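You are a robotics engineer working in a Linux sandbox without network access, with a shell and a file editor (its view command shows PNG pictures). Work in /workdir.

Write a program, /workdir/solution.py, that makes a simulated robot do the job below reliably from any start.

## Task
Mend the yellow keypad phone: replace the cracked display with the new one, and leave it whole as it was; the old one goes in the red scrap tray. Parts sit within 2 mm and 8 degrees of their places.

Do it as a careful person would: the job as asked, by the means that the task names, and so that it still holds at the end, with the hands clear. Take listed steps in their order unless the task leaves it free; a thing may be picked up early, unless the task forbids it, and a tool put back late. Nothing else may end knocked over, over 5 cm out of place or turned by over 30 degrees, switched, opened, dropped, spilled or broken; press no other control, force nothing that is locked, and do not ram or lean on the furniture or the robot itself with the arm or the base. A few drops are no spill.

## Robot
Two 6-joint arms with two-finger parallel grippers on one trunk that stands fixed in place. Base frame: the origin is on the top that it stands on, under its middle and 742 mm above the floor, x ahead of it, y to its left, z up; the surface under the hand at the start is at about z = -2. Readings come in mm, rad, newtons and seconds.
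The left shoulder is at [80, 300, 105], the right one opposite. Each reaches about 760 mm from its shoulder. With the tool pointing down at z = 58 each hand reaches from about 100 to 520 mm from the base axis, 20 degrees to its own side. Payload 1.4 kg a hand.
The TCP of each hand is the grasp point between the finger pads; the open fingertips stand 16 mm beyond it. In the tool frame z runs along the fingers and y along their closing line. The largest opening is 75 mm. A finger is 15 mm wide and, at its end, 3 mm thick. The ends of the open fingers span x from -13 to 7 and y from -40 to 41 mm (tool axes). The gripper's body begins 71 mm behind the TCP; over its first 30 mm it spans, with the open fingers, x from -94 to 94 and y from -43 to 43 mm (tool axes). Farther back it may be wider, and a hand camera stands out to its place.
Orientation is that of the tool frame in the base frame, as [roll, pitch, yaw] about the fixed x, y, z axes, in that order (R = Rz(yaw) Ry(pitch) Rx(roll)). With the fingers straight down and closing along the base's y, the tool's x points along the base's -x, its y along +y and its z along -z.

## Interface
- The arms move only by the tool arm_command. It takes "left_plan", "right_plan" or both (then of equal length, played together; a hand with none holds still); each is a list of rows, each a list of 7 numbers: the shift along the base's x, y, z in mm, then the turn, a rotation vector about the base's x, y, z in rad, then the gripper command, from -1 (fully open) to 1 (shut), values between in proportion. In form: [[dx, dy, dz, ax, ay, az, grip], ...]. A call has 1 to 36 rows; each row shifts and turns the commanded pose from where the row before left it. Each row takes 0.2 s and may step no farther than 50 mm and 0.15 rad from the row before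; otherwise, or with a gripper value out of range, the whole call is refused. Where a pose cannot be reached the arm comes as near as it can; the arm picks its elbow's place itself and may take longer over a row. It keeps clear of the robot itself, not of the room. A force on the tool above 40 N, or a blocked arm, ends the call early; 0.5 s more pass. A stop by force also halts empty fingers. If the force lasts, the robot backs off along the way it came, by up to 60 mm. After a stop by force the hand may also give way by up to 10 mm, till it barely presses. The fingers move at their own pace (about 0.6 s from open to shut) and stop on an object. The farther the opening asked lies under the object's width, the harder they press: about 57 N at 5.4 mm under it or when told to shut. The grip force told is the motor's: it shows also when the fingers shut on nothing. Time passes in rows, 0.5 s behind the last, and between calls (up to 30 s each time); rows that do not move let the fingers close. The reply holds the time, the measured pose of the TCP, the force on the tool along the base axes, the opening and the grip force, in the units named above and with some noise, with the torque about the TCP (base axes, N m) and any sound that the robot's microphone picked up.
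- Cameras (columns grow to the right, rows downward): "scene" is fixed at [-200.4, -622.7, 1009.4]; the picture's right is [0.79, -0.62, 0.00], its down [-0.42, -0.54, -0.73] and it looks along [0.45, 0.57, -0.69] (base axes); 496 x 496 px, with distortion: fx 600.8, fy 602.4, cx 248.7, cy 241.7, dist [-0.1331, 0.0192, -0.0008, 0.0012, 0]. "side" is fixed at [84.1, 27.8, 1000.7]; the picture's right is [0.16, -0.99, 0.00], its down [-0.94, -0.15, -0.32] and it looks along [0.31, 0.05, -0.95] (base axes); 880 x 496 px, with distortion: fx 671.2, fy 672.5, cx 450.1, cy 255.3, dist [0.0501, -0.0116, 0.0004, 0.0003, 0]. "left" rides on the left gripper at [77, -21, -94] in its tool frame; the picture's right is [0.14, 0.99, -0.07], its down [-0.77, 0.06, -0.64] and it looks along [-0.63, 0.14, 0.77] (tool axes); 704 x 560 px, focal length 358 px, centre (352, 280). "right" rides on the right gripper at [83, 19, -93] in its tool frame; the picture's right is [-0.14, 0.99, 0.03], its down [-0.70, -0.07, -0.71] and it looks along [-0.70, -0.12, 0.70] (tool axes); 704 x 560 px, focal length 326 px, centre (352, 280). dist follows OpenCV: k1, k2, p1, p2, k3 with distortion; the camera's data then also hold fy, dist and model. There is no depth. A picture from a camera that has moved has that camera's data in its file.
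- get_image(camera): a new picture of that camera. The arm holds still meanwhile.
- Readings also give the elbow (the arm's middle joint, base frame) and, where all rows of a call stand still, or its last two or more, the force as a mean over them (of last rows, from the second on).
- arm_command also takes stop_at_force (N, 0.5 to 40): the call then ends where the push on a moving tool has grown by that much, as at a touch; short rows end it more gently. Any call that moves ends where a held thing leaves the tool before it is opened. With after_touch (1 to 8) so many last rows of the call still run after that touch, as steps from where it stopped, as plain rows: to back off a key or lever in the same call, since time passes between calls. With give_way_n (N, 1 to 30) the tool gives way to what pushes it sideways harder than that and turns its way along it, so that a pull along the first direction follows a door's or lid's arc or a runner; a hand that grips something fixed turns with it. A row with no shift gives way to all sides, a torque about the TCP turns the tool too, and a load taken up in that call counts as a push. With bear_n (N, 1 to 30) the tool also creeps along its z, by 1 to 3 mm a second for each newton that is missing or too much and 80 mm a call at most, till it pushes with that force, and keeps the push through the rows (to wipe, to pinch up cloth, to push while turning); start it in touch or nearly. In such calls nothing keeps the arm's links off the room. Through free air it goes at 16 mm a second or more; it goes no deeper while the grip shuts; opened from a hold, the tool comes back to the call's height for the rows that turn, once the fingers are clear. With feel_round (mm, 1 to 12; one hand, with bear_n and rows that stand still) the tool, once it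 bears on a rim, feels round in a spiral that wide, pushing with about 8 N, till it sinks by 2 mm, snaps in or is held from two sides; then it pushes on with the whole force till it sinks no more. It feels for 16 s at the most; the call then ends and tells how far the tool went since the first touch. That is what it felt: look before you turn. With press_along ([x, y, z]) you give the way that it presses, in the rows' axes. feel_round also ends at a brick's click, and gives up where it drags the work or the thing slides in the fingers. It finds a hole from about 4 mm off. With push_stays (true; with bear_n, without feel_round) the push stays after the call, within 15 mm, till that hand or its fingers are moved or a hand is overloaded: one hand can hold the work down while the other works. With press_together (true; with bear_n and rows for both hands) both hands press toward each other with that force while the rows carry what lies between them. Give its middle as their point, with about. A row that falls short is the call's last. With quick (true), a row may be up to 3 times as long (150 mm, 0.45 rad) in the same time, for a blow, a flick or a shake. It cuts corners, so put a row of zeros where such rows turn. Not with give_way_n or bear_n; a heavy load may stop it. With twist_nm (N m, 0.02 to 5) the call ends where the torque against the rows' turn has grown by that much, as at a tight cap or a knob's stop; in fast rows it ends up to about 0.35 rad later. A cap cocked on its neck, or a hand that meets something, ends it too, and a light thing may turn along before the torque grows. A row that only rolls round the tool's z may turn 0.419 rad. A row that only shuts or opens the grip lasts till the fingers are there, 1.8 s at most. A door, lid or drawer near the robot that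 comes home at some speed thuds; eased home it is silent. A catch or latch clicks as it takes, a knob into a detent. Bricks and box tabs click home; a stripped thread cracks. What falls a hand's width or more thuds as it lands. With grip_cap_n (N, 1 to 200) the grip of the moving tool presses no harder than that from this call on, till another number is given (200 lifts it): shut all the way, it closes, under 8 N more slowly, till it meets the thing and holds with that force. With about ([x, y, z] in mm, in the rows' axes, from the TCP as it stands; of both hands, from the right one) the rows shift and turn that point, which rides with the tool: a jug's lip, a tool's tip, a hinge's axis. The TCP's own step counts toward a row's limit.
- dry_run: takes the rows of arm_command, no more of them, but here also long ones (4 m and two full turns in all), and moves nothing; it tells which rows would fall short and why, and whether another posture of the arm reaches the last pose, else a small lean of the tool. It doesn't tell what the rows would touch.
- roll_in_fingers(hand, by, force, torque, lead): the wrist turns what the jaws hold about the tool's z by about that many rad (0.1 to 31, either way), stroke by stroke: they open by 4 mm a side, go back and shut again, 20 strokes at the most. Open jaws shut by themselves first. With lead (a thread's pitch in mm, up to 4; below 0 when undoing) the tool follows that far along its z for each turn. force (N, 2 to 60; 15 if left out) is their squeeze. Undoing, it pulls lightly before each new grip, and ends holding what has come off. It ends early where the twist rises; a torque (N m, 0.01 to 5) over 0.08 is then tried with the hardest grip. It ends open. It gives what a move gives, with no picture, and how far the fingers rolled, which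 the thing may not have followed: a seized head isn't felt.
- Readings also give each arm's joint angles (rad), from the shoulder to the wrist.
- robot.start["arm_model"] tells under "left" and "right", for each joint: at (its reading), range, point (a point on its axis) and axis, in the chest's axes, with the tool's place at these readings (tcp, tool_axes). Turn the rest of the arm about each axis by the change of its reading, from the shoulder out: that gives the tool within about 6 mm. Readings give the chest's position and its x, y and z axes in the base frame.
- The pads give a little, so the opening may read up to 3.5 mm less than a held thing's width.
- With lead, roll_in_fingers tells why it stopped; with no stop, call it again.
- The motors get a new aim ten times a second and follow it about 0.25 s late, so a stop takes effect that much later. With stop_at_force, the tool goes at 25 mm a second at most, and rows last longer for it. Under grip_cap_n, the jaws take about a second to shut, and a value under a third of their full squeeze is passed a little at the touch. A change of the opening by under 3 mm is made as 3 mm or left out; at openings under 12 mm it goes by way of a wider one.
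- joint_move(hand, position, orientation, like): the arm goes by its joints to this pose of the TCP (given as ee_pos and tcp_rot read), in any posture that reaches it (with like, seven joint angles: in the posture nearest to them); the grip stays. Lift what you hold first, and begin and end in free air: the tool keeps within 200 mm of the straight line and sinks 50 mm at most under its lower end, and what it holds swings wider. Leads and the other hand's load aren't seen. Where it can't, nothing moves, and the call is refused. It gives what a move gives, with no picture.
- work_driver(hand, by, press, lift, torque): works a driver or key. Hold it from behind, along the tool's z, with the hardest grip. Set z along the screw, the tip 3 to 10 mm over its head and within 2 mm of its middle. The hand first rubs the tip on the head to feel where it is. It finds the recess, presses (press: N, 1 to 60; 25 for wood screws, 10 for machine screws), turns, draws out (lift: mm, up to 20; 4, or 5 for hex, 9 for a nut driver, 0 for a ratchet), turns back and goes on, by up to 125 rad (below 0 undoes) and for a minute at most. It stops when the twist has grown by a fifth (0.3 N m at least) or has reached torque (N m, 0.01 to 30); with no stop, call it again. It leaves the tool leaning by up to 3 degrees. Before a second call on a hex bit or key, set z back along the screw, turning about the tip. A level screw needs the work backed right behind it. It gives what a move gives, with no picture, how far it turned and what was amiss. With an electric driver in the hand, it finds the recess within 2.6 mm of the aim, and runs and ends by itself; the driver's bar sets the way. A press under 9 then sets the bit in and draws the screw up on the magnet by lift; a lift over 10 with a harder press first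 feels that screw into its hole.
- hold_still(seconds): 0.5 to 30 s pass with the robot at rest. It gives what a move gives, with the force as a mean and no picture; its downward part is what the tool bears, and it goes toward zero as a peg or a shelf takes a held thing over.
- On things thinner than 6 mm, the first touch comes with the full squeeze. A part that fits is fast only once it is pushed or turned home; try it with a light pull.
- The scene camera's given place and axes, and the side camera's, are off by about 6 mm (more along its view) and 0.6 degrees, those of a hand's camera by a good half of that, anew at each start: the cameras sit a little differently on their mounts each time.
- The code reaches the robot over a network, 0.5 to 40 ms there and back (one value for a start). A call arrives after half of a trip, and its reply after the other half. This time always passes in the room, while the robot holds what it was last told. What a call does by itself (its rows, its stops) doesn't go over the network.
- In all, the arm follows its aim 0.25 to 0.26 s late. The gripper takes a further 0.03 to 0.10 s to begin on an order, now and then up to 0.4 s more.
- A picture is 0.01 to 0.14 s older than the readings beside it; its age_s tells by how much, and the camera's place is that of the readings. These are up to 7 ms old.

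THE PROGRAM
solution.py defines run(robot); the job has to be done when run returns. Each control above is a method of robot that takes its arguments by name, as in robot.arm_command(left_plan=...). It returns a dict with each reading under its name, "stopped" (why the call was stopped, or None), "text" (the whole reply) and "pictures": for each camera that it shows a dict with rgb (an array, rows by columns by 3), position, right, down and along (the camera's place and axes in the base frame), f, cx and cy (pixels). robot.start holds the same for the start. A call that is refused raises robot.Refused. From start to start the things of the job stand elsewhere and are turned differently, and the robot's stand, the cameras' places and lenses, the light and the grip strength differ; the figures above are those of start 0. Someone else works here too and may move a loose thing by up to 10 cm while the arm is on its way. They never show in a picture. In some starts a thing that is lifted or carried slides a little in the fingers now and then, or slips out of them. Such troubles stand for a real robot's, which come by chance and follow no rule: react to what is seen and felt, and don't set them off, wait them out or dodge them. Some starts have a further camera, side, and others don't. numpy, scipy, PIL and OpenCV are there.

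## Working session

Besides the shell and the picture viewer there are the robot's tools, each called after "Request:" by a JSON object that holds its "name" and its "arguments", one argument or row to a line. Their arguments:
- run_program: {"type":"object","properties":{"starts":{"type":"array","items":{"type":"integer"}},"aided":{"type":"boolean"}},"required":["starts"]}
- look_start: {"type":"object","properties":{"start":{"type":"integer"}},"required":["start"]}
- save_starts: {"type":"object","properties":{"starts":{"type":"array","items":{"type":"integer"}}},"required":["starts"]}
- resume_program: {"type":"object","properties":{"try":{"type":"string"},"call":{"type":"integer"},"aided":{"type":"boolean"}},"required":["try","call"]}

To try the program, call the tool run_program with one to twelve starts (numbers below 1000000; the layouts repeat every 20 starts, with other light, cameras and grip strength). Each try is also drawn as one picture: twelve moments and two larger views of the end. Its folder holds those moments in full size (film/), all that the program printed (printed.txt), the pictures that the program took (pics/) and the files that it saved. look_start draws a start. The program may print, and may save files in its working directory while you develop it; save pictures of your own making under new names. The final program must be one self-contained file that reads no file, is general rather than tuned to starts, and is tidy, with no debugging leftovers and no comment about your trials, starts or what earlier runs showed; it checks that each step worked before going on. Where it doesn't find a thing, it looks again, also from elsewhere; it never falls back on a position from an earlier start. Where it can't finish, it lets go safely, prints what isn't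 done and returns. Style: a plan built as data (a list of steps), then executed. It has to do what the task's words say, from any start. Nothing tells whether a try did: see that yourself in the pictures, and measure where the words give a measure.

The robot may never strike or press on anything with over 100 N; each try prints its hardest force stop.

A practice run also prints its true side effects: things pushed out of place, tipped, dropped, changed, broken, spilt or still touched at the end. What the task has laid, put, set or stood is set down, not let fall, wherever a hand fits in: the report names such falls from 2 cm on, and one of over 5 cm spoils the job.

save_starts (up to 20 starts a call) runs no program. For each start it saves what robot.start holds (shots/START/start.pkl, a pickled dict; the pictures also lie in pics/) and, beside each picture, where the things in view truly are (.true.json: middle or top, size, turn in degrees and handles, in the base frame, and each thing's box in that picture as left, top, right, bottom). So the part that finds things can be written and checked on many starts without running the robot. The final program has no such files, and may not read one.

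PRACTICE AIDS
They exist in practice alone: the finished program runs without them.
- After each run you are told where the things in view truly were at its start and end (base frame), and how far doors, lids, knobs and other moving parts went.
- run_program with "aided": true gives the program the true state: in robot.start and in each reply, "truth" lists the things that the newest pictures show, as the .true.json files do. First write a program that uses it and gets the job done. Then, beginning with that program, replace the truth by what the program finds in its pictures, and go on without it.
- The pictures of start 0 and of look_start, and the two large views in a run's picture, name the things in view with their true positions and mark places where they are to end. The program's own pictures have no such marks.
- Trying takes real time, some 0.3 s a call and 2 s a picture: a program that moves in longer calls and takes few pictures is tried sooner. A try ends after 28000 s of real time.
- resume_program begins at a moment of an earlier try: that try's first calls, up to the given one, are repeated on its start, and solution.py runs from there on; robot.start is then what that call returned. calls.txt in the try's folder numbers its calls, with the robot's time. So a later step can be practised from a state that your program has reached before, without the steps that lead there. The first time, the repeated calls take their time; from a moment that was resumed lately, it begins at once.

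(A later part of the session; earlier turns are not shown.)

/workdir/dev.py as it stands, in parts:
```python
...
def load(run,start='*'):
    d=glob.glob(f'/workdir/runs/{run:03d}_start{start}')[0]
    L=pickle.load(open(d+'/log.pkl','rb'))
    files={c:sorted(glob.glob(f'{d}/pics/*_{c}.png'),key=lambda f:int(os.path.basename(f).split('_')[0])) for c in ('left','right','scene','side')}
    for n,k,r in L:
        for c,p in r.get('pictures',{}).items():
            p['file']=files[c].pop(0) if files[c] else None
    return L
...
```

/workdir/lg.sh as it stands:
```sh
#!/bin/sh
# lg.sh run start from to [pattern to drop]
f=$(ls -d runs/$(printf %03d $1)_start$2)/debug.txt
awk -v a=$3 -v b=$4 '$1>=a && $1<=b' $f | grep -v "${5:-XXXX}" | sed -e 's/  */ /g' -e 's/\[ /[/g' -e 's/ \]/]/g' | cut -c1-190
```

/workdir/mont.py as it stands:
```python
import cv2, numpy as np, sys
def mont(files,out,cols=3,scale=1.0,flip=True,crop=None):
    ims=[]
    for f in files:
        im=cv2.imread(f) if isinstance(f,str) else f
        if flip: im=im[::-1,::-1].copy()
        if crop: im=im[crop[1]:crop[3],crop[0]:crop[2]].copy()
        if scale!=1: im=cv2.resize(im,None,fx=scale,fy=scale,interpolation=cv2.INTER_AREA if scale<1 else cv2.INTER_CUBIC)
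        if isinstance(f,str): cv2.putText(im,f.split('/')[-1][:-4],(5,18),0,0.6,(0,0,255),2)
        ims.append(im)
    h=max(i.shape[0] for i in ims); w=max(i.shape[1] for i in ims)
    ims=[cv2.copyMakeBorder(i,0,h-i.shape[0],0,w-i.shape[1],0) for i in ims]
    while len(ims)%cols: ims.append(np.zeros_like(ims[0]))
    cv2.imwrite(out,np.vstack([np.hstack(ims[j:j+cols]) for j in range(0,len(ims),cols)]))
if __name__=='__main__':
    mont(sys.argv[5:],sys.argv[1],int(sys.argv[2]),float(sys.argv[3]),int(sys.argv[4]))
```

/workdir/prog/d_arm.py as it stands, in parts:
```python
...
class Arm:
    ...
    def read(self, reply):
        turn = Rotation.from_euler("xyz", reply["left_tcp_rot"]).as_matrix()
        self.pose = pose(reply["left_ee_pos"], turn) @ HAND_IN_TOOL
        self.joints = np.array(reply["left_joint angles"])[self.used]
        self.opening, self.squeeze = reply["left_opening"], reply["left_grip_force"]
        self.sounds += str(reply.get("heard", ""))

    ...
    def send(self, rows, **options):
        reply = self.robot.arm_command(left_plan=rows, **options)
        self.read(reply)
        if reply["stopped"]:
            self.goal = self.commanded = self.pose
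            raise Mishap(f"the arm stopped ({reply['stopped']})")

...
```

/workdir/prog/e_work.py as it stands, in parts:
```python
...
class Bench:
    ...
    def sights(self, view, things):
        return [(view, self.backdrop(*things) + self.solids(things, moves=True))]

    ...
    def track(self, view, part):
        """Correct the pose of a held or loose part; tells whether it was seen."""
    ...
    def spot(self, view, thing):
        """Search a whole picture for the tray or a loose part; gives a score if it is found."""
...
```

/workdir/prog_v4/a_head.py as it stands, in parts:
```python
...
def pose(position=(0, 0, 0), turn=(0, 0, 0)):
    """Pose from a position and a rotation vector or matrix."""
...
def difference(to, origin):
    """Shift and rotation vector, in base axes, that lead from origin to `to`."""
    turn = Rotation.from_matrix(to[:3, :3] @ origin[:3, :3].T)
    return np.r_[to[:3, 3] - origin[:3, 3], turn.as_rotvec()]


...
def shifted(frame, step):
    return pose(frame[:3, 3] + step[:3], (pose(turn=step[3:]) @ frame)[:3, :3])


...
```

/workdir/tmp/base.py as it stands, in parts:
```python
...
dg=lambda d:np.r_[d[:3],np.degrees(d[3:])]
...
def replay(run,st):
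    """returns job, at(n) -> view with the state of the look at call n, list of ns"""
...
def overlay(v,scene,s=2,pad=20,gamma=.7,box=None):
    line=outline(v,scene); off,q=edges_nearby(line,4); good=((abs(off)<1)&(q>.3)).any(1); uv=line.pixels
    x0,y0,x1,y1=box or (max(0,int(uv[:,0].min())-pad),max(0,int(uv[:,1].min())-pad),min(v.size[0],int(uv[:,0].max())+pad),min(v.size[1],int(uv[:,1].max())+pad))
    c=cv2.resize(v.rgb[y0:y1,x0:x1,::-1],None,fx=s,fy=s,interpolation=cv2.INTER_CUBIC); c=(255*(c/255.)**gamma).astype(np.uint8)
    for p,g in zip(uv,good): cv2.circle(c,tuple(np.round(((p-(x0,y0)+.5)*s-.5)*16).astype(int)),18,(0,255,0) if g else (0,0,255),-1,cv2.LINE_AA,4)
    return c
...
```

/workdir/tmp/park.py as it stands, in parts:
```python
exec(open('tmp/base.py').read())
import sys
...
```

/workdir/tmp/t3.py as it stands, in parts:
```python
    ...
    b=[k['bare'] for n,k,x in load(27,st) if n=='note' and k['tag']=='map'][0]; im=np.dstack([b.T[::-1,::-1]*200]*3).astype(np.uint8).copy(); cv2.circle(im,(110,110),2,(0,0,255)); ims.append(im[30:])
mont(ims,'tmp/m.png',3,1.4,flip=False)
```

Request:
{"name": "run_program", "arguments": {
  "starts": [40,41,42,43,44,47,48,49,54,55,66,57]
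}}

```text
start 40: the program ran to its end; ended at 1424 s after 750 calls; force stops 0; side effects: none; picture: runs/055_start40/film.png
truly, at the start (base frame, mm): new display middle [440.0, 91.0, 11.0], turned -90.0 degrees; keypad phone front middle [360.0, 244.0, 27.0], turned -86.0 degrees; yellow phone cover middle [360.0, 244.0, 31.0], turned -86.0 degrees; red scrap tray top [424.0, 398.0, 2.0], turned -93.0 degrees; small main board middle [445.0, -197.0, 11.0], turned -86.0 degrees; small phone frame middle [333.0, -206.0, 11.0], turned -86.0 degrees; red scrap tray middle [424.0, 398.0, 9.0], turned -93.0 degrees; rear camera middle [503.0, -211.0, 12.0], turned -86.0 degrees; blue parts mat middle [391.0, -150.0, 4.0], turned -86.0 degrees; phone earpiece middle [500.0, -165.0, 11.0], turned -86.0 degrees; sim reader middle [380.0, -128.0, 11.0], turned -86.0 degrees; large shield middle [441.0, -126.0, 11.0], turned -86.0 degrees; vibration motor middle [328.0, -132.0, 11.0], turned -86.0 degrees; front camera middle [497.0, -119.0, 11.0], turned -86.0 degrees; leaflet middle [638.0, 277.0, 128.0], turned -85.0 degrees; memory card reader middle [377.0, -82.0, 11.0], turned -86.0 degrees
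truly, at the end (base frame, mm): new display middle [381.0, 246.0, 26.0], turned -86.0 degrees; keypad phone front middle [360.0, 244.0, 27.0], turned -86.0 degrees; yellow phone cover middle [360.0, 244.0, 31.0], turned -86.0 degrees; cracked display middle [430.0, 397.0, 4.0], turned -95.0 degrees; red scrap tray top [424.0, 398.0, 2.0], turned -93.0 degrees; small main board middle [445.0, -197.0, 11.0], turned -86.0 degrees; small phone frame middle [333.0, -206.0, 11.0], turned -86.0 degrees; rear camera middle [503.0, -211.0, 12.0], turned -86.0 degrees; blue parts mat middle [391.0, -150.0, 4.0], turned -86.0 degrees; phone earpiece middle [500.0, -165.0, 11.0], turned -86.0 degrees; sim reader middle [380.0, -128.0, 11.0], turned -86.0 degrees; large shield middle [441.0, -126.0, 11.0], turned -86.0 degrees; vibration motor middle [328.0, -132.0, 11.0], turned -86.0 degrees; grey parts mat middle [352.0, 59.0, 4.0], turned -90.0 degrees; red scrap tray middle [424.0, 398.0, 9.0], turned -93.0 degrees; front camera middle [497.0, -119.0, 11.0], turned -86.0 degrees
park antenna: the phone has come out of the jig
park antenna: the phone has come out of the jig
park antenna: the phone has come out of the jig
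park antenna: the phone has come out of the jig
The phone is mended and the cracked display lies in the tray.

start 41: the program ran to its end; ended at 909 s after 491 calls; force stops 0; side effects: none; picture: runs/055_start41/film.png
truly, at the start (base frame, mm): new display middle [338.0, -2.0, 11.0], turned -84.0 degrees; keypad phone front middle [314.0, 113.0, 26.0], turned -95.0 degrees; yellow phone cover middle [314.0, 113.0, 30.0], turned -95.0 degrees; red scrap tray top [433.0, 250.0, 2.0], turned -82.0 degrees; phone earpiece middle [387.0, -313.0, 11.0], turned -95.0 degrees; front camera middle [391.0, -266.0, 11.0], turned -95.0 degrees; red scrap tray middle [433.0, 250.0, 8.0], turned -82.0 degrees; rear camera middle [382.0, -359.0, 11.0], turned -95.0 degrees; headphone jack middle [395.0, -222.0, 11.0], turned -95.0 degrees; large shield middle [335.0, -265.0, 10.0], turned -95.0 degrees; small main board middle [328.0, -336.0, 10.0], turned -95.0 degrees; small shield middle [340.0, -215.0, 10.0], turned -95.0 degrees; sim reader middle [274.0, -257.0, 11.0], turned -95.0 degrees; blue parts mat middle [282.0, -280.0, 3.0], turned -95.0 degrees; memory card reader middle [279.0, -211.0, 11.0], turned -95.0 degrees; vibration motor middle [223.0, -253.0, 11.0], turned -95.0 degrees
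truly, at the end (base frame, mm): new display middle [334.0, 111.0, 25.0], turned -96.0 degrees; keypad phone front middle [314.0, 113.0, 26.0], turned -95.0 degrees; yellow phone cover middle [314.0, 113.0, 30.0], turned -96.0 degrees; cracked display middle [436.0, 252.0, 4.0], turned -87.0 degrees; red scrap tray top [433.0, 250.0, 2.0], turned -82.0 degrees; phone earpiece middle [387.0, -313.0, 11.0], turned -95.0 degrees; front camera middle [391.0, -266.0, 11.0], turned -95.0 degrees; rear camera middle [382.0, -359.0, 11.0], turned -95.0 degrees; headphone jack middle [395.0, -222.0, 11.0], turned -95.0 degrees; large shield middle [335.0, -265.0, 10.0], turned -95.0 degrees; small main board middle [328.0, -336.0, 10.0], turned -95.0 degrees; small shield middle [340.0, -215.0, 10.0], turned -95.0 degrees; sim reader middle [274.0, -257.0, 11.0], turned -95.0 degrees; blue parts mat middle [282.0, -280.0, 3.0], turned -95.0 degrees; memory card reader middle [279.0, -211.0, 11.0], turned -95.0 degrees; grey parts mat middle [239.0, -41.0, 3.0], turned -84.0 degrees
The phone is mended and the cracked display lies in the tray.

start 42: the program ran to its end; ended at 1201 s after 598 calls; force stops 0; side effects: none; picture: runs/055_start42/film.png
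truly, at the start (base frame, mm): new display middle [426.0, -15.0, 5.0], turned -95.0 degrees; keypad phone front middle [366.0, 121.0, 20.0], turned -97.0 degrees; yellow phone cover middle [366.0, 121.0, 24.0], turned -97.0 degrees; red scrap tray top [454.0, 276.0, -4.0], turned -106.0 degrees; phone earpiece middle [431.0, -306.0, 4.0], turned -97.0 degrees; large shield middle [378.0, -259.0, 4.0], turned -97.0 degrees; front camera middle [437.0, -262.0, 4.0], turned -97.0 degrees; small main board middle [370.0, -326.0, 4.0], turned -97.0 degrees; rear camera middle [426.0, -350.0, 5.0], turned -97.0 degrees; red scrap tray middle [454.0, 276.0, 2.0], turned -106.0 degrees; headphone jack middle [442.0, -221.0, 4.0], turned -97.0 degrees; small shield middle [384.0, -211.0, 4.0], turned -97.0 degrees; sim reader middle [315.0, -249.0, 4.0], turned -97.0 degrees; blue parts mat middle [322.0, -271.0, -3.0], turned -97.0 degrees; memory card reader middle [321.0, -205.0, 4.0], turned -97.0 degrees; vibration motor middle [262.0, -243.0, 4.0], turned -97.0 degrees
truly, at the end (base frame, mm): new display middle [387.0, 118.0, 19.0], turned -97.0 degrees; keypad phone front middle [366.0, 121.0, 20.0], turned -97.0 degrees; yellow phone cover middle [366.0, 121.0, 24.0], turned -97.0 degrees; cracked display middle [457.0, 275.0, -2.0], turned -106.0 degrees; red scrap tray top [454.0, 276.0, -4.0], turned -106.0 degrees; phone earpiece middle [431.0, -306.0, 4.0], turned -97.0 degrees; large shield middle [378.0, -259.0, 4.0], turned -97.0 degrees; front camera middle [437.0, -262.0, 4.0], turned -97.0 degrees; small main board middle [370.0, -326.0, 4.0], turned -97.0 degrees; rear camera middle [426.0, -350.0, 5.0], turned -97.0 degrees; headphone jack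 middle [442.0, -221.0, 4.0], turned -97.0 degrees; small shield middle [384.0, -211.0, 4.0], turned -97.0 degrees; sim reader middle [315.0, -249.0, 4.0], turned -97.0 degrees; blue parts mat middle [322.0, -271.0, -3.0], turned -97.0 degrees; memory card reader middle [321.0, -205.0, 4.0], turned -97.0 degrees; vibration motor middle [262.0, -243.0, 4.0], turned -97.0 degrees
mount battery: the battery is not in its seat
The phone is mended and the cracked display lies in the tray.

start 43: the program ran to its end; ended at 1237 s after 596 calls; force stops 0; side effects: none; picture: runs/055_start43/film.png
truly, at the start (base frame, mm): new display middle [428.0, -78.0, 13.0], turned -105.0 degrees; keypad phone front middle [383.0, 86.0, 29.0], turned -96.0 degrees; yellow phone cover middle [383.0, 86.0, 34.0], turned -96.0 degrees; red scrap tray top [488.0, 190.0, 4.0], turned 78.0 degrees; large shield middle [403.0, -291.0, 12.0], turned -96.0 degrees; small shield middle [408.0, -238.0, 12.0], turned -96.0 degrees; front camera middle [459.0, -293.0, 13.0], turned -96.0 degrees; sim reader middle [342.0, -283.0, 13.0], turned -96.0 degrees; phone earpiece middle [454.0, -342.0, 13.0], turned -96.0 degrees; small main board middle [395.0, -366.0, 12.0], turned -96.0 degrees; blue parts mat middle [349.0, -307.0, 5.0], turned -96.0 degrees; headphone jack middle [464.0, -246.0, 13.0], turned -96.0 degrees; memory card reader middle [347.0, -234.0, 13.0], turned -96.0 degrees; rear camera middle [450.0, -390.0, 13.0], turned -96.0 degrees; vibration motor middle [290.0, -278.0, 13.0], turned -96.0 degrees; small phone frame middle [282.0, -357.0, 13.0], turned -96.0 degrees
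truly, at the end (base frame, mm): new display middle [404.0, 84.0, 28.0], turned -96.0 degrees; keypad phone front middle [383.0, 86.0, 29.0], turned -96.0 degrees; yellow phone cover middle [383.0, 86.0, 34.0], turned -96.0 degrees; cracked display middle [494.0, 185.0, 6.0], turned -105.0 degrees; red scrap tray top [489.0, 190.0, 4.0], turned 78.0 degrees; large shield middle [403.0, -291.0, 12.0], turned -96.0 degrees; small shield middle [408.0, -238.0, 12.0], turned -96.0 degrees; front camera middle [459.0, -293.0, 13.0], turned -96.0 degrees; sim reader middle [342.0, -283.0, 13.0], turned -96.0 degrees; phone earpiece middle [454.0, -342.0, 13.0], turned -96.0 degrees; small main board middle [395.0, -366.0, 12.0], turned -96.0 degrees; blue parts mat middle [349.0, -307.0, 5.0], turned -96.0 degrees; headphone jack middle [464.0, -246.0, 13.0], turned -96.0 degrees; memory card reader middle [347.0, -234.0, 13.0], turned -96.0 degrees; rear camera middle [450.0, -390.0, 13.0], turned -96.0 degrees; vibration motor middle [290.0, -278.0, 13.0], turned -96.0 degrees
mount battery: the battery is not where it was
The phone is mended and the cracked display lies in the tray.

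start 44: the program ran to its end; ended at 1079 s after 550 calls; force stops 0; side effects: none; picture: runs/055_start44/film.png
truly, at the start (base frame, mm): new display middle [439.0, 1.0, 6.0], turned -102.0 degrees; keypad phone front middle [339.0, 134.0, 21.0], turned -93.0 degrees; yellow phone cover middle [339.0, 134.0, 25.0], turned -93.0 degrees; red scrap tray top [410.0, 295.0, -4.0], turned -95.0 degrees; red scrap tray middle [410.0, 295.0, 3.0], turned -95.0 degrees; small main board middle [379.0, -316.0, 4.0], turned -93.0 degrees; phone earpiece middle [439.0, -289.0, 4.0], turned -93.0 degrees; large shield middle [382.0, -242.0, 4.0], turned -93.0 degrees; rear camera middle [437.0, -338.0, 5.0], turned -93.0 degrees; front camera middle [441.0, -240.0, 4.0], turned -93.0 degrees; blue parts mat middle [327.0, -261.0, -3.0], turned -93.0 degrees; sim reader middle [318.0, -237.0, 4.0], turned -93.0 degrees; small shield middle [384.0, -189.0, 4.0], turned -93.0 degrees; headphone jack middle [443.0, -194.0, 4.0], turned -93.0 degrees; memory card reader middle [320.0, -188.0, 4.0], turned -93.0 degrees; small phone frame middle [261.0, -313.0, 4.0], turned -93.0 degrees
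truly, at the end (base frame, mm): new display middle [360.0, 133.0, 20.0], turned -93.0 degrees; keypad phone front middle [339.0, 134.0, 21.0], turned -93.0 degrees; yellow phone cover middle [339.0, 134.0, 25.0], turned -93.0 degrees; cracked display middle [415.0, 297.0, -2.0], turned -93.0 degrees; red scrap tray top [410.0, 295.0, -4.0], turned -95.0 degrees; small main board middle [379.0, -316.0, 4.0], turned -93.0 degrees; phone earpiece middle [439.0, -289.0, 4.0], turned -93.0 degrees; large shield middle [382.0, -242.0, 4.0], turned -93.0 degrees; rear camera middle [437.0, -338.0, 5.0], turned -93.0 degrees; front camera middle [441.0, -240.0, 4.0], turned -93.0 degrees; blue parts mat middle [327.0, -261.0, -3.0], turned -93.0 degrees; sim reader middle [318.0, -237.0, 4.0], turned -93.0 degrees; small shield middle [384.0, -189.0, 4.0], turned -93.0 degrees; headphone jack middle [443.0, -194.0, 4.0], turned -93.0 degrees; memory card reader middle [320.0, -188.0, 4.0], turned -93.0 degrees; small phone frame middle [261.0, -313.0, 4.0], turned -93.0 degrees
The phone is mended and the cracked display lies in the tray.

start 47: the program ran to its end; ended at 1245 s after 605 calls; force stops 0; side effects: none; picture: runs/055_start47/film.png
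truly, at the start (base frame, mm): new display middle [450.0, 43.0, 12.0], turned -78.0 degrees; keypad phone front middle [325.0, 141.0, 31.0], turned -82.0 degrees; yellow phone cover middle [325.0, 141.0, 35.0], turned -82.0 degrees; red scrap tray top [381.0, 315.0, 4.0], turned -80.0 degrees; red scrap tray middle [381.0, 315.0, 10.0], turned -80.0 degrees; small main board middle [449.0, -289.0, 12.0], turned -82.0 degrees; blue parts mat middle [384.0, -249.0, 5.0], turned -82.0 degrees; sim reader middle [371.0, -230.0, 12.0], turned -82.0 degrees; small phone frame middle [322.0, -309.0, 12.0], turned -82.0 degrees; large shield middle [440.0, -222.0, 12.0], turned -82.0 degrees; vibration motor middle [312.0, -238.0, 12.0], turned -82.0 degrees; memory card reader middle [364.0, -186.0, 12.0], turned -82.0 degrees; rear camera middle [516.0, -298.0, 13.0], turned -82.0 degrees; phone earpiece middle [509.0, -253.0, 12.0], turned -82.0 degrees; small shield middle [433.0, -174.0, 12.0], turned -82.0 degrees; front camera middle [503.0, -209.0, 13.0], turned -82.0 degrees
truly, at the end (base frame, mm): new display middle [347.0, 144.0, 30.0], turned -82.0 degrees; keypad phone front middle [325.0, 141.0, 31.0], turned -82.0 degrees; yellow phone cover middle [325.0, 141.0, 35.0], turned -82.0 degrees; cracked display middle [382.0, 317.0, 6.0], turned -82.0 degrees; red scrap tray top [381.0, 315.0, 4.0], turned -80.0 degrees; small main board middle [449.0, -289.0, 12.0], turned -82.0 degrees; blue parts mat middle [384.0, -249.0, 5.0], turned -82.0 degrees; sim reader middle [371.0, -230.0, 12.0], turned -82.0 degrees; small phone frame middle [322.0, -309.0, 12.0], turned -82.0 degrees; large shield middle [440.0, -222.0, 12.0], turned -82.0 degrees; vibration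 motor middle [312.0, -238.0, 12.0], turned -82.0 degrees; memory card reader middle [364.0, -186.0, 12.0], turned -82.0 degrees; rear camera middle [516.0, -298.0, 13.0], turned -82.0 degrees; phone earpiece middle [509.0, -253.0, 12.0], turned -82.0 degrees; small shield middle [433.0, -174.0, 12.0], turned -82.0 degrees; front camera middle [503.0, -209.0, 13.0], turned -82.0 degrees
The phone is mended and the cracked display lies in the tray.

start 48: the program ran to its end; ended at 1780 s after 809 calls; force stops 0; side effects: none; picture: runs/055_start48/film.png
truly, at the start (base frame, mm): new display middle [352.0, 80.0, 4.0], turned -83.0 degrees; yellow phone cover middle [236.0, 191.0, 21.0], turned -76.0 degrees; red scrap tray top [287.0, 374.0, -5.0], turned -72.0 degrees; leaflet middle [484.0, 299.0, 118.0], turned -78.0 degrees; small main board middle [405.0, -224.0, 3.0], turned -76.0 degrees; rear camera middle [471.0, -226.0, 4.0], turned -76.0 degrees; phone earpiece middle [461.0, -182.0, 3.0], turned -76.0 degrees; small phone frame middle [281.0, -257.0, 3.0], turned -76.0 degrees; blue parts mat middle [336.0, -191.0, -4.0], turned -76.0 degrees; large shield middle [389.0, -158.0, 3.0], turned -76.0 degrees; sim reader middle [321.0, -173.0, 3.0], turned -76.0 degrees; front camera middle [450.0, -139.0, 3.0], turned -76.0 degrees; small shield middle [377.0, -111.0, 3.0], turned -76.0 degrees; memory card reader middle [310.0, -130.0, 3.0], turned -76.0 degrees; red scrap tray middle [287.0, 374.0, 1.0], turned -72.0 degrees; headphone jack middle [440.0, -98.0, 4.0], turned -76.0 degrees
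truly, at the end (base frame, mm): new display middle [255.0, 195.0, 17.0], turned -76.0 degrees; long circuit board middle [236.0, 191.0, 19.0], turned -76.0 degrees; blue phone battery middle [233.0, 190.0, 24.0], turned -76.0 degrees; keypad phone front middle [236.0, 191.0, 17.0], turned -76.0 degrees; speaker module middle [272.0, 200.0, 23.0], turned -76.0 degrees; antenna module middle [197.0, 181.0, 23.0], turned -76.0 degrees; battery cradle middle [233.0, 190.0, 22.0], turned -75.0 degrees; yellow phone cover middle [172.0, 148.0, 9.0], turned -107.0 degrees; cracked display middle [292.0, 379.0, -4.0], turned -67.0 degrees; red scrap tray top [287.0, 374.0, -5.0], turned -72.0 degrees; small main board middle [405.0, -224.0, 3.0], turned -76.0 degrees; rear camera middle [471.0, -226.0, 4.0], turned -76.0 degrees; small phone frame middle [281.0, -257.0, 3.0], turned -76.0 degrees; phone earpiece middle [461.0, -182.0, 3.0], turned -76.0 degrees; blue parts mat middle [336.0, -191.0, -4.0], turned -76.0 degrees; large shield middle [389.0, -158.0, 3.0], turned -76.0 degrees
snap_on cover: the cover does not come to rest over its seat
snap_on cover: the cover does not come to rest over its seat
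snap_on cover: the cover does not come to rest over its seat
snap_on cover: the cover does not come to rest over its seat
snap_on cover: the arm stopped (stopped in row 10 (left hand): the held thing left the tool; the commanded pose is now the measured one)
snap_on cover: the cover is not where it was
snap_on cover: the cover is not where it was
snap_on cover: a place is out of reach
snap_on cover: a place is out of reach
snap_on cover: a place is out of reach
Not done: snap_on cover

start 49: the program ran to its end; ended at 1214 s after 602 calls; force stops 0; side effects: none; picture: runs/055_start49/film.png
truly, at the start (base frame, mm): new display middle [341.0, 113.0, 10.0], turned -79.0 degrees; keypad phone front middle [227.0, 232.0, 27.0], turned -76.0 degrees; yellow phone cover middle [227.0, 232.0, 31.0], turned -76.0 degrees; red scrap tray top [275.0, 414.0, 1.0], turned -74.0 degrees; leaflet middle [503.0, 254.0, 123.0], turned -78.0 degrees; small main board middle [393.0, -188.0, 10.0], turned -76.0 degrees; rear camera middle [451.0, -193.0, 11.0], turned -76.0 degrees; small phone frame middle [285.0, -218.0, 10.0], turned -76.0 degrees; phone earpiece middle [439.0, -146.0, 10.0], turned -76.0 degrees; blue parts mat middle [330.0, -149.0, 3.0], turned -76.0 degrees; large shield middle [374.0, -116.0, 10.0], turned -76.0 degrees; sim reader middle [315.0, -129.0, 10.0], turned -76.0 degrees; front camera middle [427.0, -98.0, 10.0], turned -76.0 degrees; vibration motor middle [266.0, -142.0, 10.0], turned -76.0 degrees; grey parts mat middle [254.0, 66.0, 3.0], turned -79.0 degrees; leaflet middle [649.0, -288.0, 123.0], turned -75.0 degrees
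truly, at the end (base frame, mm): new display middle [249.0, 237.0, 26.0], turned -76.0 degrees; keypad phone front middle [227.0, 232.0, 27.0], turned -76.0 degrees; yellow phone cover middle [227.0, 232.0, 31.0], turned -76.0 degrees; cracked display middle [279.0, 418.0, 3.0], turned -76.0 degrees; red scrap tray top [275.0, 414.0, 1.0], turned -74.0 degrees; small main board middle [393.0, -188.0, 10.0], turned -76.0 degrees; rear camera middle [451.0, -193.0, 11.0], turned -76.0 degrees; grey parts mat middle [254.0, 66.0, 3.0], turned -79.0 degrees; small phone frame middle [285.0, -218.0, 10.0], turned -76.0 degrees; phone earpiece middle [439.0, -146.0, 10.0], turned -76.0 degrees; blue parts mat middle [330.0, -149.0, 3.0], turned -76.0 degrees; large shield middle [374.0, -116.0, 10.0], turned -76.0 degrees; sim reader middle [315.0, -129.0, 10.0], turned -76.0 degrees; front camera middle [427.0, -98.0, 10.0], turned -76.0 degrees; vibration motor middle [266.0, -142.0, 10.0], turned -76.0 degrees; leaflet middle [649.0, -288.0, 123.0], turned -75.0 degrees
park speaker: the speaker is not where it was
snap_on cover: the cover is not in its seat
snap_on cover: the cover is not in its seat
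The phone is mended and the cracked display lies in the tray.

start 54: the program ran to its end; ended at 1245 s after 647 calls; force stops 0; side effects: none; picture: runs/055_start54/film.png
truly, at the start (base frame, mm): new display middle [423.0, -89.0, 11.0], turned -95.0 degrees; keypad phone front middle [375.0, 73.0, 25.0], turned -96.0 degrees; yellow phone cover middle [375.0, 73.0, 29.0], turned -96.0 degrees; red scrap tray top [490.0, 190.0, 1.0], turned -108.0 degrees; large shield middle [395.0, -306.0, 10.0], turned -96.0 degrees; small shield middle [401.0, -255.0, 10.0], turned -96.0 degrees; front camera middle [458.0, -309.0, 11.0], turned -96.0 degrees; headphone jack middle [463.0, -264.0, 11.0], turned -96.0 degrees; sim reader middle [328.0, -296.0, 10.0], turned -96.0 degrees; memory card reader middle [333.0, -249.0, 10.0], turned -96.0 degrees; phone earpiece middle [453.0, -356.0, 11.0], turned -96.0 degrees; small main board middle [388.0, -377.0, 10.0], turned -96.0 degrees; blue parts mat middle [336.0, -320.0, 3.0], turned -96.0 degrees; rear camera middle [448.0, -403.0, 11.0], turned -96.0 degrees; vibration motor middle [271.0, -290.0, 11.0], turned -96.0 degrees; red scrap tray middle [490.0, 190.0, 8.0], turned -108.0 degrees
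truly, at the end (base frame, mm): new display middle [395.0, 71.0, 24.0], turned -97.0 degrees; keypad phone front middle [375.0, 73.0, 25.0], turned -96.0 degrees; yellow phone cover middle [375.0, 73.0, 29.0], turned -96.0 degrees; cracked display middle [495.0, 189.0, 3.0], turned -106.0 degrees; red scrap tray top [490.0, 190.0, 1.0], turned -108.0 degrees; large shield middle [395.0, -306.0, 10.0], turned -96.0 degrees; small shield middle [401.0, -255.0, 10.0], turned -96.0 degrees; front camera middle [458.0, -309.0, 11.0], turned -96.0 degrees; headphone jack middle [463.0, -264.0, 11.0], turned -96.0 degrees; sim reader middle [328.0, -296.0, 10.0], turned -96.0 degrees; memory card reader middle [333.0, -249.0, 10.0], turned -96.0 degrees; phone earpiece middle [453.0, -356.0, 11.0], turned -96.0 degrees; small main board middle [388.0, -377.0, 10.0], turned -96.0 degrees; blue parts mat middle [336.0, -320.0, 3.0], turned -96.0 degrees; rear camera middle [448.0, -403.0, 11.0], turned -96.0 degrees; vibration motor middle [271.0, -290.0, 11.0], turned -96.0 degrees
park cradle: the arm stopped (stopped in row 5 (left hand): the held thing left the tool; the commanded pose is now the measured one)
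park cradle: the arm stopped (stopped in row 3 (left hand): the held thing left the tool; the commanded pose is now the measured one)
park cradle: the fingers missed the cradle
park cradle: the arm stopped (stopped in row 1 (left hand): the held thing left the tool; the commanded pose is now the measured one)
park cradle: the arm stopped (stopped in row 5 (left hand): the held thing left the tool; the commanded pose is now the measured one)
mount board: the board is not in its seat
The phone is mended and the cracked display lies in the tray.

start 55: the program ran to its end; ended at 1252 s after 658 calls; force stops 0; side effects: none; picture: runs/055_start55/film.png
truly, at the start (base frame, mm): new display middle [345.0, 62.0, 7.0], turned -100.0 degrees; keypad phone front middle [349.0, 185.0, 25.0], turned -84.0 degrees; yellow phone cover middle [349.0, 185.0, 30.0], turned -84.0 degrees; red scrap tray top [440.0, 342.0, -2.0], turned -91.0 degrees; red scrap tray middle [440.0, 342.0, 5.0], turned -91.0 degrees; small phone frame middle [334.0, -264.0, 7.0], turned -84.0 degrees; small main board middle [461.0, -248.0, 6.0], turned -84.0 degrees; blue parts mat middle [397.0, -207.0, 0.0], turned -84.0 degrees; sim reader middle [384.0, -188.0, 7.0], turned -84.0 degrees; vibration motor middle [326.0, -194.0, 7.0], turned -84.0 degrees; large shield middle [453.0, -182.0, 6.0], turned -84.0 degrees; rear camera middle [526.0, -258.0, 8.0], turned -84.0 degrees; phone earpiece middle [521.0, -215.0, 7.0], turned -84.0 degrees; memory card reader middle [380.0, -144.0, 7.0], turned -84.0 degrees; small shield middle [448.0, -134.0, 6.0], turned -84.0 degrees; front camera middle [516.0, -171.0, 7.0], turned -84.0 degrees
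truly, at the end (base frame, mm): new display middle [371.0, 187.0, 24.0], turned -84.0 degrees; keypad phone front middle [349.0, 185.0, 25.0], turned -84.0 degrees; yellow phone cover middle [349.0, 185.0, 30.0], turned -84.0 degrees; cracked display middle [438.0, 346.0, 0.0], turned -93.0 degrees; red scrap tray top [440.0, 342.0, -2.0], turned -91.0 degrees; small phone frame middle [334.0, -264.0, 7.0], turned -84.0 degrees; small main board middle [461.0, -248.0, 6.0], turned -84.0 degrees; blue parts mat middle [397.0, -207.0, 0.0], turned -84.0 degrees; sim reader middle [384.0, -188.0, 7.0], turned -84.0 degrees; vibration motor middle [326.0, -194.0, 7.0], turned -84.0 degrees; large shield middle [453.0, -182.0, 6.0], turned -84.0 degrees; rear camera middle [526.0, -258.0, 8.0], turned -84.0 degrees; grey parts mat middle [242.0, 50.0, 0.0], turned -100.0 degrees; phone earpiece middle [521.0, -215.0, 7.0], turned -84.0 degrees; memory card reader middle [380.0, -144.0, 7.0], turned -84.0 degrees; small shield middle [448.0, -134.0, 6.0], turned -84.0 degrees
park battery: the arm stopped (stopped in row 9 (left hand): the held thing left the tool; the commanded pose is now the measured one)
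park antenna: the phone has come out of the jig
park antenna: the phone has come out of the jig
The phone is mended and the cracked display lies in the tray.

start 66: the program ran to its end; ended at 984 s after 507 calls; force stops 0; side effects: none; picture: runs/055_start66/film.png
truly, at the start (base frame, mm): new display middle [341.0, 32.0, 9.0], turned -82.0 degrees; keypad phone front middle [228.0, 170.0, 25.0], turned -76.0 degrees; yellow phone cover middle [228.0, 170.0, 30.0], turned -76.0 degrees; red scrap tray top [297.0, 329.0, -1.0], turned -81.0 degrees; red scrap tray middle [297.0, 329.0, 5.0], turned -81.0 degrees; small main board middle [390.0, -250.0, 8.0], turned -76.0 degrees; rear camera middle [451.0, -254.0, 9.0], turned -76.0 degrees; phone earpiece middle [440.0, -208.0, 8.0], turned -76.0 degrees; large shield middle [373.0, -181.0, 8.0], turned -76.0 degrees; blue parts mat middle [326.0, -213.0, 1.0], turned -76.0 degrees; small phone frame middle [277.0, -279.0, 9.0], turned -76.0 degrees; leaflet middle [477.0, 281.0, 123.0], turned -79.0 degrees; front camera middle [429.0, -163.0, 9.0], turned -76.0 degrees; sim reader middle [311.0, -193.0, 8.0], turned -76.0 degrees; vibration motor middle [259.0, -206.0, 8.0], turned -76.0 degrees; small shield middle [361.0, -131.0, 8.0], turned -76.0 degrees
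truly, at the end (base frame, mm): new display middle [249.0, 175.0, 25.0], turned -76.0 degrees; keypad phone front middle [228.0, 170.0, 25.0], turned -76.0 degrees; yellow phone cover middle [228.0, 170.0, 30.0], turned -76.0 degrees; cracked display middle [298.0, 330.0, 1.0], turned -76.0 degrees; red scrap tray top [297.0, 329.0, -1.0], turned -81.0 degrees; small main board middle [390.0, -250.0, 8.0], turned -76.0 degrees; rear camera middle [451.0, -254.0, 9.0], turned -76.0 degrees; phone earpiece middle [440.0, -208.0, 8.0], turned -76.0 degrees; large shield middle [373.0, -181.0, 8.0], turned -76.0 degrees; blue parts mat middle [326.0, -213.0, 1.0], turned -76.0 degrees; small phone frame middle [277.0, -279.0, 9.0], turned -76.0 degrees; front camera middle [429.0, -163.0, 9.0], turned -76.0 degrees; sim reader middle [311.0, -193.0, 8.0], turned -76.0 degrees; vibration motor middle [259.0, -206.0, 8.0], turned -76.0 degrees; small shield middle [361.0, -131.0, 8.0], turned -76.0 degrees; headphone jack middle [418.0, -119.0, 8.0], turned -76.0 degrees
The phone is mended and the cracked display lies in the tray.

start 57: the program ran to its end; ended at 1261 s after 628 calls; force stops 0; side effects: none; picture: runs/055_start57/film.png
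truly, at the start (base frame, mm): new display middle [438.0, -34.0, 3.0], turned -98.0 degrees; keypad phone front middle [363.0, 116.0, 21.0], turned -98.0 degrees; yellow phone cover middle [363.0, 116.0, 26.0], turned -98.0 degrees; red scrap tray top [487.0, 233.0, -6.0], turned -90.0 degrees; large shield middle [374.0, -263.0, 3.0], turned -98.0 degrees; phone earpiece middle [430.0, -316.0, 4.0], turned -98.0 degrees; front camera middle [437.0, -267.0, 4.0], turned -98.0 degrees; small main board middle [364.0, -337.0, 3.0], turned -98.0 degrees; rear camera middle [424.0, -365.0, 4.0], turned -98.0 degrees; headphone jack middle [444.0, -221.0, 4.0], turned -98.0 degrees; small shield middle [381.0, -210.0, 3.0], turned -98.0 degrees; sim reader middle [306.0, -251.0, 3.0], turned -98.0 degrees; blue parts mat middle [314.0, -276.0, -4.0], turned -98.0 degrees; red scrap tray middle [487.0, 233.0, 1.0], turned -90.0 degrees; memory card reader middle [313.0, -203.0, 3.0], turned -98.0 degrees; vibration motor middle [249.0, -243.0, 4.0], turned -98.0 degrees
truly, at the end (base frame, mm): new display middle [385.0, 113.0, 20.0], turned -98.0 degrees; keypad phone front middle [363.0, 116.0, 21.0], turned -98.0 degrees; yellow phone cover middle [363.0, 116.0, 26.0], turned -98.0 degrees; cracked display middle [491.0, 231.0, -4.0], turned -89.0 degrees; red scrap tray top [487.0, 233.0, -6.0], turned -90.0 degrees; large shield middle [374.0, -263.0, 3.0], turned -98.0 degrees; phone earpiece middle [430.0, -316.0, 4.0], turned -98.0 degrees; front camera middle [437.0, -267.0, 4.0], turned -98.0 degrees; small main board middle [364.0, -337.0, 3.0], turned -98.0 degrees; rear camera middle [424.0, -365.0, 4.0], turned -98.0 degrees; headphone jack middle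 [444.0, -221.0, 4.0], turned -98.0 degrees; small shield middle [381.0, -210.0, 3.0], turned -98.0 degrees; sim reader middle [306.0, -251.0, 3.0], turned -98.0 degrees; blue parts mat middle [314.0, -276.0, -4.0], turned -98.0 degrees; memory card reader middle [313.0, -203.0, 3.0], turned -98.0 degrees; vibration motor middle [249.0, -243.0, 4.0], turned -98.0 degrees
mount board: the board is not in its seat
snap_on cradle: the cradle is not in its seat
The phone is mended and the cracked display lies in the tray.
```

```bash
cd /workdir && n=$(grep "== snap_on cover" runs/055_start48/debug.txt | head -1 | awk '{print $1}'); ./lg.sh 55 48 $n $((n+75)) "grip " | head -32; echo ...; grep -n "MISHAP\|drag\| spot" runs/055_start48/debug.txt | tail -22 | sed -e 's/  */ /g' | cut -c1-150
```

```text
491 908 see [0.89, 0.9, 0.91] hand-part [1.51 -0.88 11.95 0.34 -0.16 0.01] seat [0.1 0.03 -0. 0. 0. -0.15]
491 908 misfit battery free [0.1 0.03 -0. 0. 0. -0.15]
491 908 == snap_on cover
491 908 hover cover
491 908 grasp cover
492 910 approach cover
493 911 travel [233. 188. 44.] 1 [0.25 -1.58 1.38 -0.3 -0.2 -0.05]
494 914 travel [89. 143. 44.] 2 [-1.9 0.41 0.91 -0.09 0.59 -0.26]
496 916 travel [90. 144. 19.] 2 [-1.42 0.54 0.27 0.02 0.62 -0.05]
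497 920 settle [0.67 0.55 0.34 0.09 -0.08 0.07] sag [0.63 -4.69 -0.17 2.42 -4.12 7.28]
498 920 see [1.0] hand-part [1.02 0.37 20.86 0.08 -0.1 -0.07]
501 933 settle [0.56 1.25 1.2 0.98 -0.3 0.02] sag [-12.34 -18.98 20.7 -24.15 -28.08 -9.13]
502 933 see [0.99] hand-part [1.15 0.85 6.58 0.89 -0.53 0.15]
504 935 see [1.0] hand-part [1.18 0.16 6.56 0.89 -0.53 0.06]
504 935 lift cover
506 940 see [1.0] hold [1.28 0.23 6.33 1.1 -0.84 0.05]
507 941 travel [91. 145. 41.] 2 [1.63 0.14 0.74 0.9 -0.46 0.17]
508 945 travel [235. 189. 45.] 1 [3.37 -0.67 0.57 0.47 -1.57 0.1]
509 945 see [0.96, 0.99] hold [1.37 0.29 6.35 1.29 -1.05 0.09] seat [3.73 -1.14 22.31 -0.27 -1.06 0.35]
517 974 settle [2.3 2.86 0.04 0.94 -0.48 0.03] sag [-20. -10.19 20.16 -16.23 -30. -20.51]
518 974 see [0.99, 0.98] hold [1.35 0.28 6.3 1.51 -1.15 0.02] seat [2.62 2.08 16.19 0.6 -0.64 -0.24]
526 1002 settle [1.46 2.82 -0.49 0.98 -0.37 -0.07] sag [-19.24 -10.07 19.84 -15.39 -30. -19.02]
527 1002 see [0.98, 0.98] hold [1.17 0.25 6.34 1.65 -1.29 0.01] seat [2.55 2.29 15.42 0.74 -0.49 -0.01]
535 1031 settle [0.82 3.52 -0.27 1.09 -0.42 -0.14] sag [-19.48 -9.14 18.53 -14.51 -30. -19.08]
536 1031 see [0.97, 0.99] hold [1.14 0.2 6.48 1.76 -1.12 0.09] seat [1.74 3.33 15.87 0.84 -0.86 -0.19]
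544 1059 settle [1.68 3.44 -0.41 1.08 -0.51 0.15] sag [-18.68 -5.1 13.31 -13.46 -30. -20.44]
545 1059 see [0.98, 0.99] hold [1.11 0.17 6.55 1.83 -1.08 0.14] seat [2.48 3.22 15.72 0.8 -1.05 0.08]
553 1088 settle [1.33 3.52 -0.45 1.06 -0.41 -0.04] sag [-20.91 -3.07 12.7 -15.88 -30. -20.69]
554 1088 see [0.98, 0.99] hold [1.11 0.18 6.55 1.86 -1.05 0.15] seat [2.04 3.13 15.3 0.99 -0.48 -0.04]
562 1116 settle [1.15 3.15 -0.69 0.86 -0.42 -0.06] sag [-20.48 -3.02 13.59 -16.81 -30. -21.74]
563 1116 see [0.99, 0.99] hold [1.11 0.18 6.54 1.88 -1.07 0.15] seat [2.13 2.84 15.1 0.81 -0.51 -0.08]
563 1116 !! MISHAP the cover does not come to rest over its seat 
...
38: 35 56 spot new display 0.0 0.2 
41: 37 61 spot scrap tray 0.0 0 
42: 37 61 spot new display 0.0 0.45 
45: 39 66 spot scrap tray 0.0 0 
46: 39 66 spot new display 0.89 0.9 [ 86.8 -134.23 10.31 0. 0. -7.38]
49: 41 71 spot scrap tray 0.0 0 
50: 41 71 spot new display 0.91 0.92 [ 85.84 -134.08 11.94 0. 0. -7.21]
53: 43 77 spot scrap tray 0.0 0 
229:260 466 spot scrap tray 0.76 0 [100.22 168.51 4. 0. 0. 9. ]
239:269 486 spot scrap tray 0.78 0 [ 98.1 169.03 4. 0. 0. 9. ]
491:563 1116 !! MISHAP the cover does not come to rest over its seat 
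512:624 1295 !! MISHAP the cover does not come to rest over its seat 
533:685 1474 !! MISHAP the cover does not come to rest over its seat 
554:746 1654 !! MISHAP the cover does not come to rest over its seat 
563:752 1663 !! MISHAP the arm stopped (stopped in row 10 (left hand): the held thing left the tool; the commanded pose is now the measured one) 
573:758 1671 spot cover 0.73 0.78 [-70.76 -28.18 11.25 0. 0. -24.64]
576:761 1679 drag from [-71. -28. 10. 0. 0. -24.] 12.0 by [ 5. -28.] 12.0
583:768 1696 !! MISHAP the cover is not where it was [0.87, 0.59, 0.53, 0.46, 0.31]
593:775 1705 drag from [-71. -28. 10. 0. 0. -24.] 12.0 by [ 5. -28.] 12.0
599:779 1713 !! MISHAP the cover is not where it was [0.86, 0.59, 0.58, 0.48, 0.49]
609:786 1724 drag from [-71. -28. 10. 0. 0. -24.] 12.0 by [ 5. -28.] 12.0
621:800 1762 spot cover 0.74 0.79 [-71.1 -25.59 11.85 0. 0. 149.52]
```

```bash
cd /workdir && cat > tmp/t.py <<'E'
from dev import *
import collections,re
L=[x for x in load(55,48)[1:] if x[0]!='note']
for i in (499,500):
    r=L[i-1][2]; print(i,[k for k in r if 'left' not in k and 'right' not in k]); print(r['text'][:420])
C=collections.Counter()
for d in sorted(glob.glob('runs/05[345]_start*')):
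    run,st=int(d[5:8]),int(d[14:]); L=[x for x in load(run,st)[1:] if x[0]!='note']
    for i,(n,k,r) in enumerate(L):
        if n=='arm_command' and not r['stopped']:
            t=re.sub(r'[-\d.]+','#',r['text'].split('\n')[0])
            if len(t)>30: C[t[:200],run,st]+=1
for k,v in list(C.items())[:25]: print(v,k)
E
timeout 300 python - < tmp/t.py
```

```text
499 ['stopped', 'text', 'time', 'chest position', 'chest axes', 'pictures']
time: 926.1
left_ee_pos: [93.0, 145.0, 16.2]
left_tcp_rot: [3.11, -0.012, -2.867]
left_contact_force: [-1.1, 1.2, -0.9]
left_wrist_torque: [-0.03, 0.0, 0.01]
left_opening: 55.5
left_grip_force: 0.0
left_joint angles: [1.08, -0.316, 0.0, 2.534, 0.956, 1.566, 1.354]
left_elbow: [30.9, 355.2, 355.9]
right_ee_pos: [400.6, -293.1, 121.4]
right_tcp_rot: [3.126, -0.005, -3.128]
right_contact_force: [0.7, 0.4, 0.0]
right_wri
500 ['stopped', 'text', 'time', 'chest position', 'chest axes', 'pictures']
time: 929.6
left_ee_pos: [93.0, 144.6, 16.7]
left_tcp_rot: [3.112, -0.009, -2.871]
left_contact_force: [-0.8, -0.4, 0.2]
left_wrist_torque: [0.03, 0.04, 0.0]
left_opening: 55.5
left_grip_force: 0.1
left_joint angles: [1.086, -0.316, 0.0, 2.532, 0.958, 1.569, 1.354]
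left_elbow: [30.9, 355.2, 355.9]
right_ee_pos: [400.6, -293.1, 121.4]
right_tcp_rot: [3.126, -0.005, -3.128]
right_contact_force: [0.9, -0.8, -0.9]
right_
```

```bash
cd /workdir && cat > tmp/t.py <<'E'
exec(open('tmp/base.py').read())
import collections,re
C=collections.Counter()
for d in sorted(glob.glob('runs/05[345]_start*')):
    run,st=int(d[5:8]),int(d[14:]); L0=load(run,st); L=[x for x in L0[1:] if x[0]!='note']
    for i,(n,k,r) in enumerate(L):
        if n=='arm_command' and not r['stopped']:
            t=' '.join(l for l in r['text'].split('\n') if not re.match('time|left_|right_|chest|heard',l))
            t=re.sub(r'[-\d.]+','#',t)
            if t.strip(): C[t[:200]]+=1
for k,v in list(C.items())[:8]: print(v,k)
L0=load(55,48); r=L0[0][2]; P=lambda r:pose(r['left_ee_pos'],Rotation.from_euler('xyz',r['left_tcp_rot']).as_matrix()); c=P(r)
for i,(n,k,r) in enumerate([x for x in L0[1:] if x[0]!='note'],1):
    if n=='arm_command':
        for row in k['left_plan']: c=shifted(c,np.array(row[:6]))
        if r['stopped']: c=P(r)
        if 490<=i<=512 or i in (750,754,755,756): print(i,len(k['left_plan']),r['time'],dg(difference(P(r),c)),r['left_contact_force'])
E
timeout 300 python - < tmp/t.py; sed -n 499,500p runs/055_start48/calls.txt | cut -c1-200
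```

```text
10193 left joints allow a turn about the tool's z of: [#, #]
2357 left joints allow a turn about the tool's z of: [#, #] head pan, tilt: [#, #]
1 left hand out of reach, approached as far as the arm can: row # (row #: the arm would meet the robot's body; short by # mm and # rad) left joints allow a turn about the tool's z of: [#, #] head pan, t
4 left joints allow a turn about the tool's z of: [#, #] the left forearm leant on something, up to # N stops so far: #
302 left joints allow a turn about the tool's z of: [#, #] stops so far: #
490 11 908.2 [ 1.16 -0.28 -1.1   0.   -0.14 -0.31] [-0.9, -0.3, -0.4]
492 1 909.5 [ 1.06 -0.38 -1.1   0.   -0.14 -0.36] [0.5, -0.5, -1.6]
493 4 910.8 [ 0.61 -1.2  -0.01 -0.11 -0.18 -0.48] [0.8, -0.4, 0.0]
494 14 914.1 [-1.35  0.45 -0.2   0.07  0.49 -0.69] [0.3, 1.2, 0.0]
496 5 915.7 [-0.93  0.69 -0.84  0.19  0.52 -0.47] [1.2, 0.5, -1.1]
497 19 920.1 [ 0.95  0.72 -0.74  0.26 -0.17 -0.35] [-0.4, 0.1, 0.0]
499 27 926.1 [ 1.94  1.75  0.54  1.69 -0.66 -0.14] [-1.1, 1.2, -0.9]
500 15 929.6 [ 2.68  2.07  1.85  2.5  -1.16 -0.2 ] [-0.8, -0.4, 0.2]
501 15 933.1 [ 2.37  2.59  1.86  2.66 -1.01 -0.18] [0.4, 2.2, 0.0]
503 1 934.9 [ 2.47  2.79  1.86  2.66 -1.01 -0.18] [-0.5, 0.3, 0.6]
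505 21 939.7 [ 2.08  1.94  1.09  2.47 -0.88 -0.11] [0.7, -0.2, -0.4]
507 5 941.3 [ 3.46  1.9   2.08  2.81 -1.27 -0.06] [0.7, -1.2, -1.1]
508 14 944.6 [ 3.3   1.01  1.36  2.47 -1.03 -0.06] [-0.2, -0.3, 0.0]
510 19 949.0 [ 2.18  2.2   1.22  2.66 -0.88  0.05] [0.4, -1.4, 0.0]
511 15 952.6 [ 1.59  2.08  1.35  2.59 -0.83  0.03] [0.5, 0.3, -0.4]
512 15 956.1 [ 2.56  2.28  0.85  2.74 -0.68 -0.11] [1.1, -0.7, -0.1]
754 1 1666.0 [-1.57  1.39 -0.56  0.34  0.25 -0.08] [-0.6, 1.3, -0.1]
755 9 1668.3 [-1.56  1.07 -0.62  0.23  0.37 -0.13] [0.2, -0.8, 0.5]
756 1 1669.2 [-1.66  1.07 -0.62  0.29  0.38 -0.13] [0.0, -1.0, -0.3]
499 926.1 s arm_command
500 929.6 s arm_command
```

```bash
cd /workdir && ./lg.sh 55 48 752 768 "grip \|settle"; cat > tmp/t.py <<'E'
exec(open('tmp/base.py').read())
ims=[]
j,at,ns=replay(55,48); print([n for n in ns if 750<n<772])
for n in (758,761,768):
    v=at(n); p=j.parts['cover']
    if n==758: j.spot(v,p)
    else: print(j.track(v,p))
    ims.append(overlay(v,j.sights(v,[p])[0][1],s=1,box=(120,0,560,400)))
mont(ims,'tmp/m.png',3)
print([x[2]['left_elbow'] for x in load(53,30) if 'leant' in x[2].get('text','')])
E
timeout 200 python - < tmp/t.py; cat exp.sh; ls exp
```

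```text
752 1663 HEARD None stopped in row 10 (left hand): the held thing left the tool; the commanded pose is now the measured one [0.5, 0.1, 0.1]
752 1663 !! MISHAP the arm stopped (stopped in row 10 (left hand): the held thing left the tool; the commanded pose is now the measured one) 
752 1663 recover
755 1668 == snap_on cover
755 1668 hover cover
755 1668 grasp cover
756 1669 approach cover
757 1671 travel [131. 138. 43.] 2 [-0.97 0.52 -4.85 -1.15 1.56 -0.15]
758 1671 LOST cover [0.78, 0.09, 0.1, 0.08, 0.1]
758 1671 spot cover 0.73 0.78 [-70.76 -28.18 11.25 0. 0. -24.64]
759 1677 travel [130. 138. 46.] 4 [-0.89 0.05 -4.21 -1.3 1.07 -0.04]
760 1679 travel [169. 143. 46.] 2 [0.66 1.55 -6.22 -0.94 1.01 -0.07]
761 1679 drag from [-71. -28. 10. 0. 0. -24.] 12.0 by [5. -28.] 12.0
761 1679 grip_for [-17. 0. 5.05] True
762 1682 travel [169. 144. 44.] 3 [-1.34 2.74 -7.48 -0.96 1.6 -0.05]
763 1683 travel [152. 148. 44.] 2 [-0.45 2.49 -6.83 -0.63 1.4 -0.51]
764 1685 travel [152. 148. 28.] 2 [-1.69 3.02 -6.92 -0.89 1.21 -0.61]
768 1696 LOST cover [0.87, 0.59, 0.53, 0.46, 0.31]
768 1696 !! MISHAP the cover is not where it was [0.87, 0.59, 0.53, 0.46, 0.31]
768 1696 recover
[751, 758, 761, 768]
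True
False
[[19.0, 385.8, 343.0], [19.0, 385.8, 343.0], [20.1, 386.0, 343.1], [18.9, 386.1, 341.9], [100.9, 166.0, 340.2]]
#!/bin/sh
cd /workdir; cat prog/[a-e]_*.py exp/common.py exp/$1.py prog/z_debug.py > solution.py; python -c "import ast;ast.parse(open('solution.py').read())"
common.py
e1.py
e2.py
e3.py
e4.py
e5.py
e6.py
e7.py
e8.py
```

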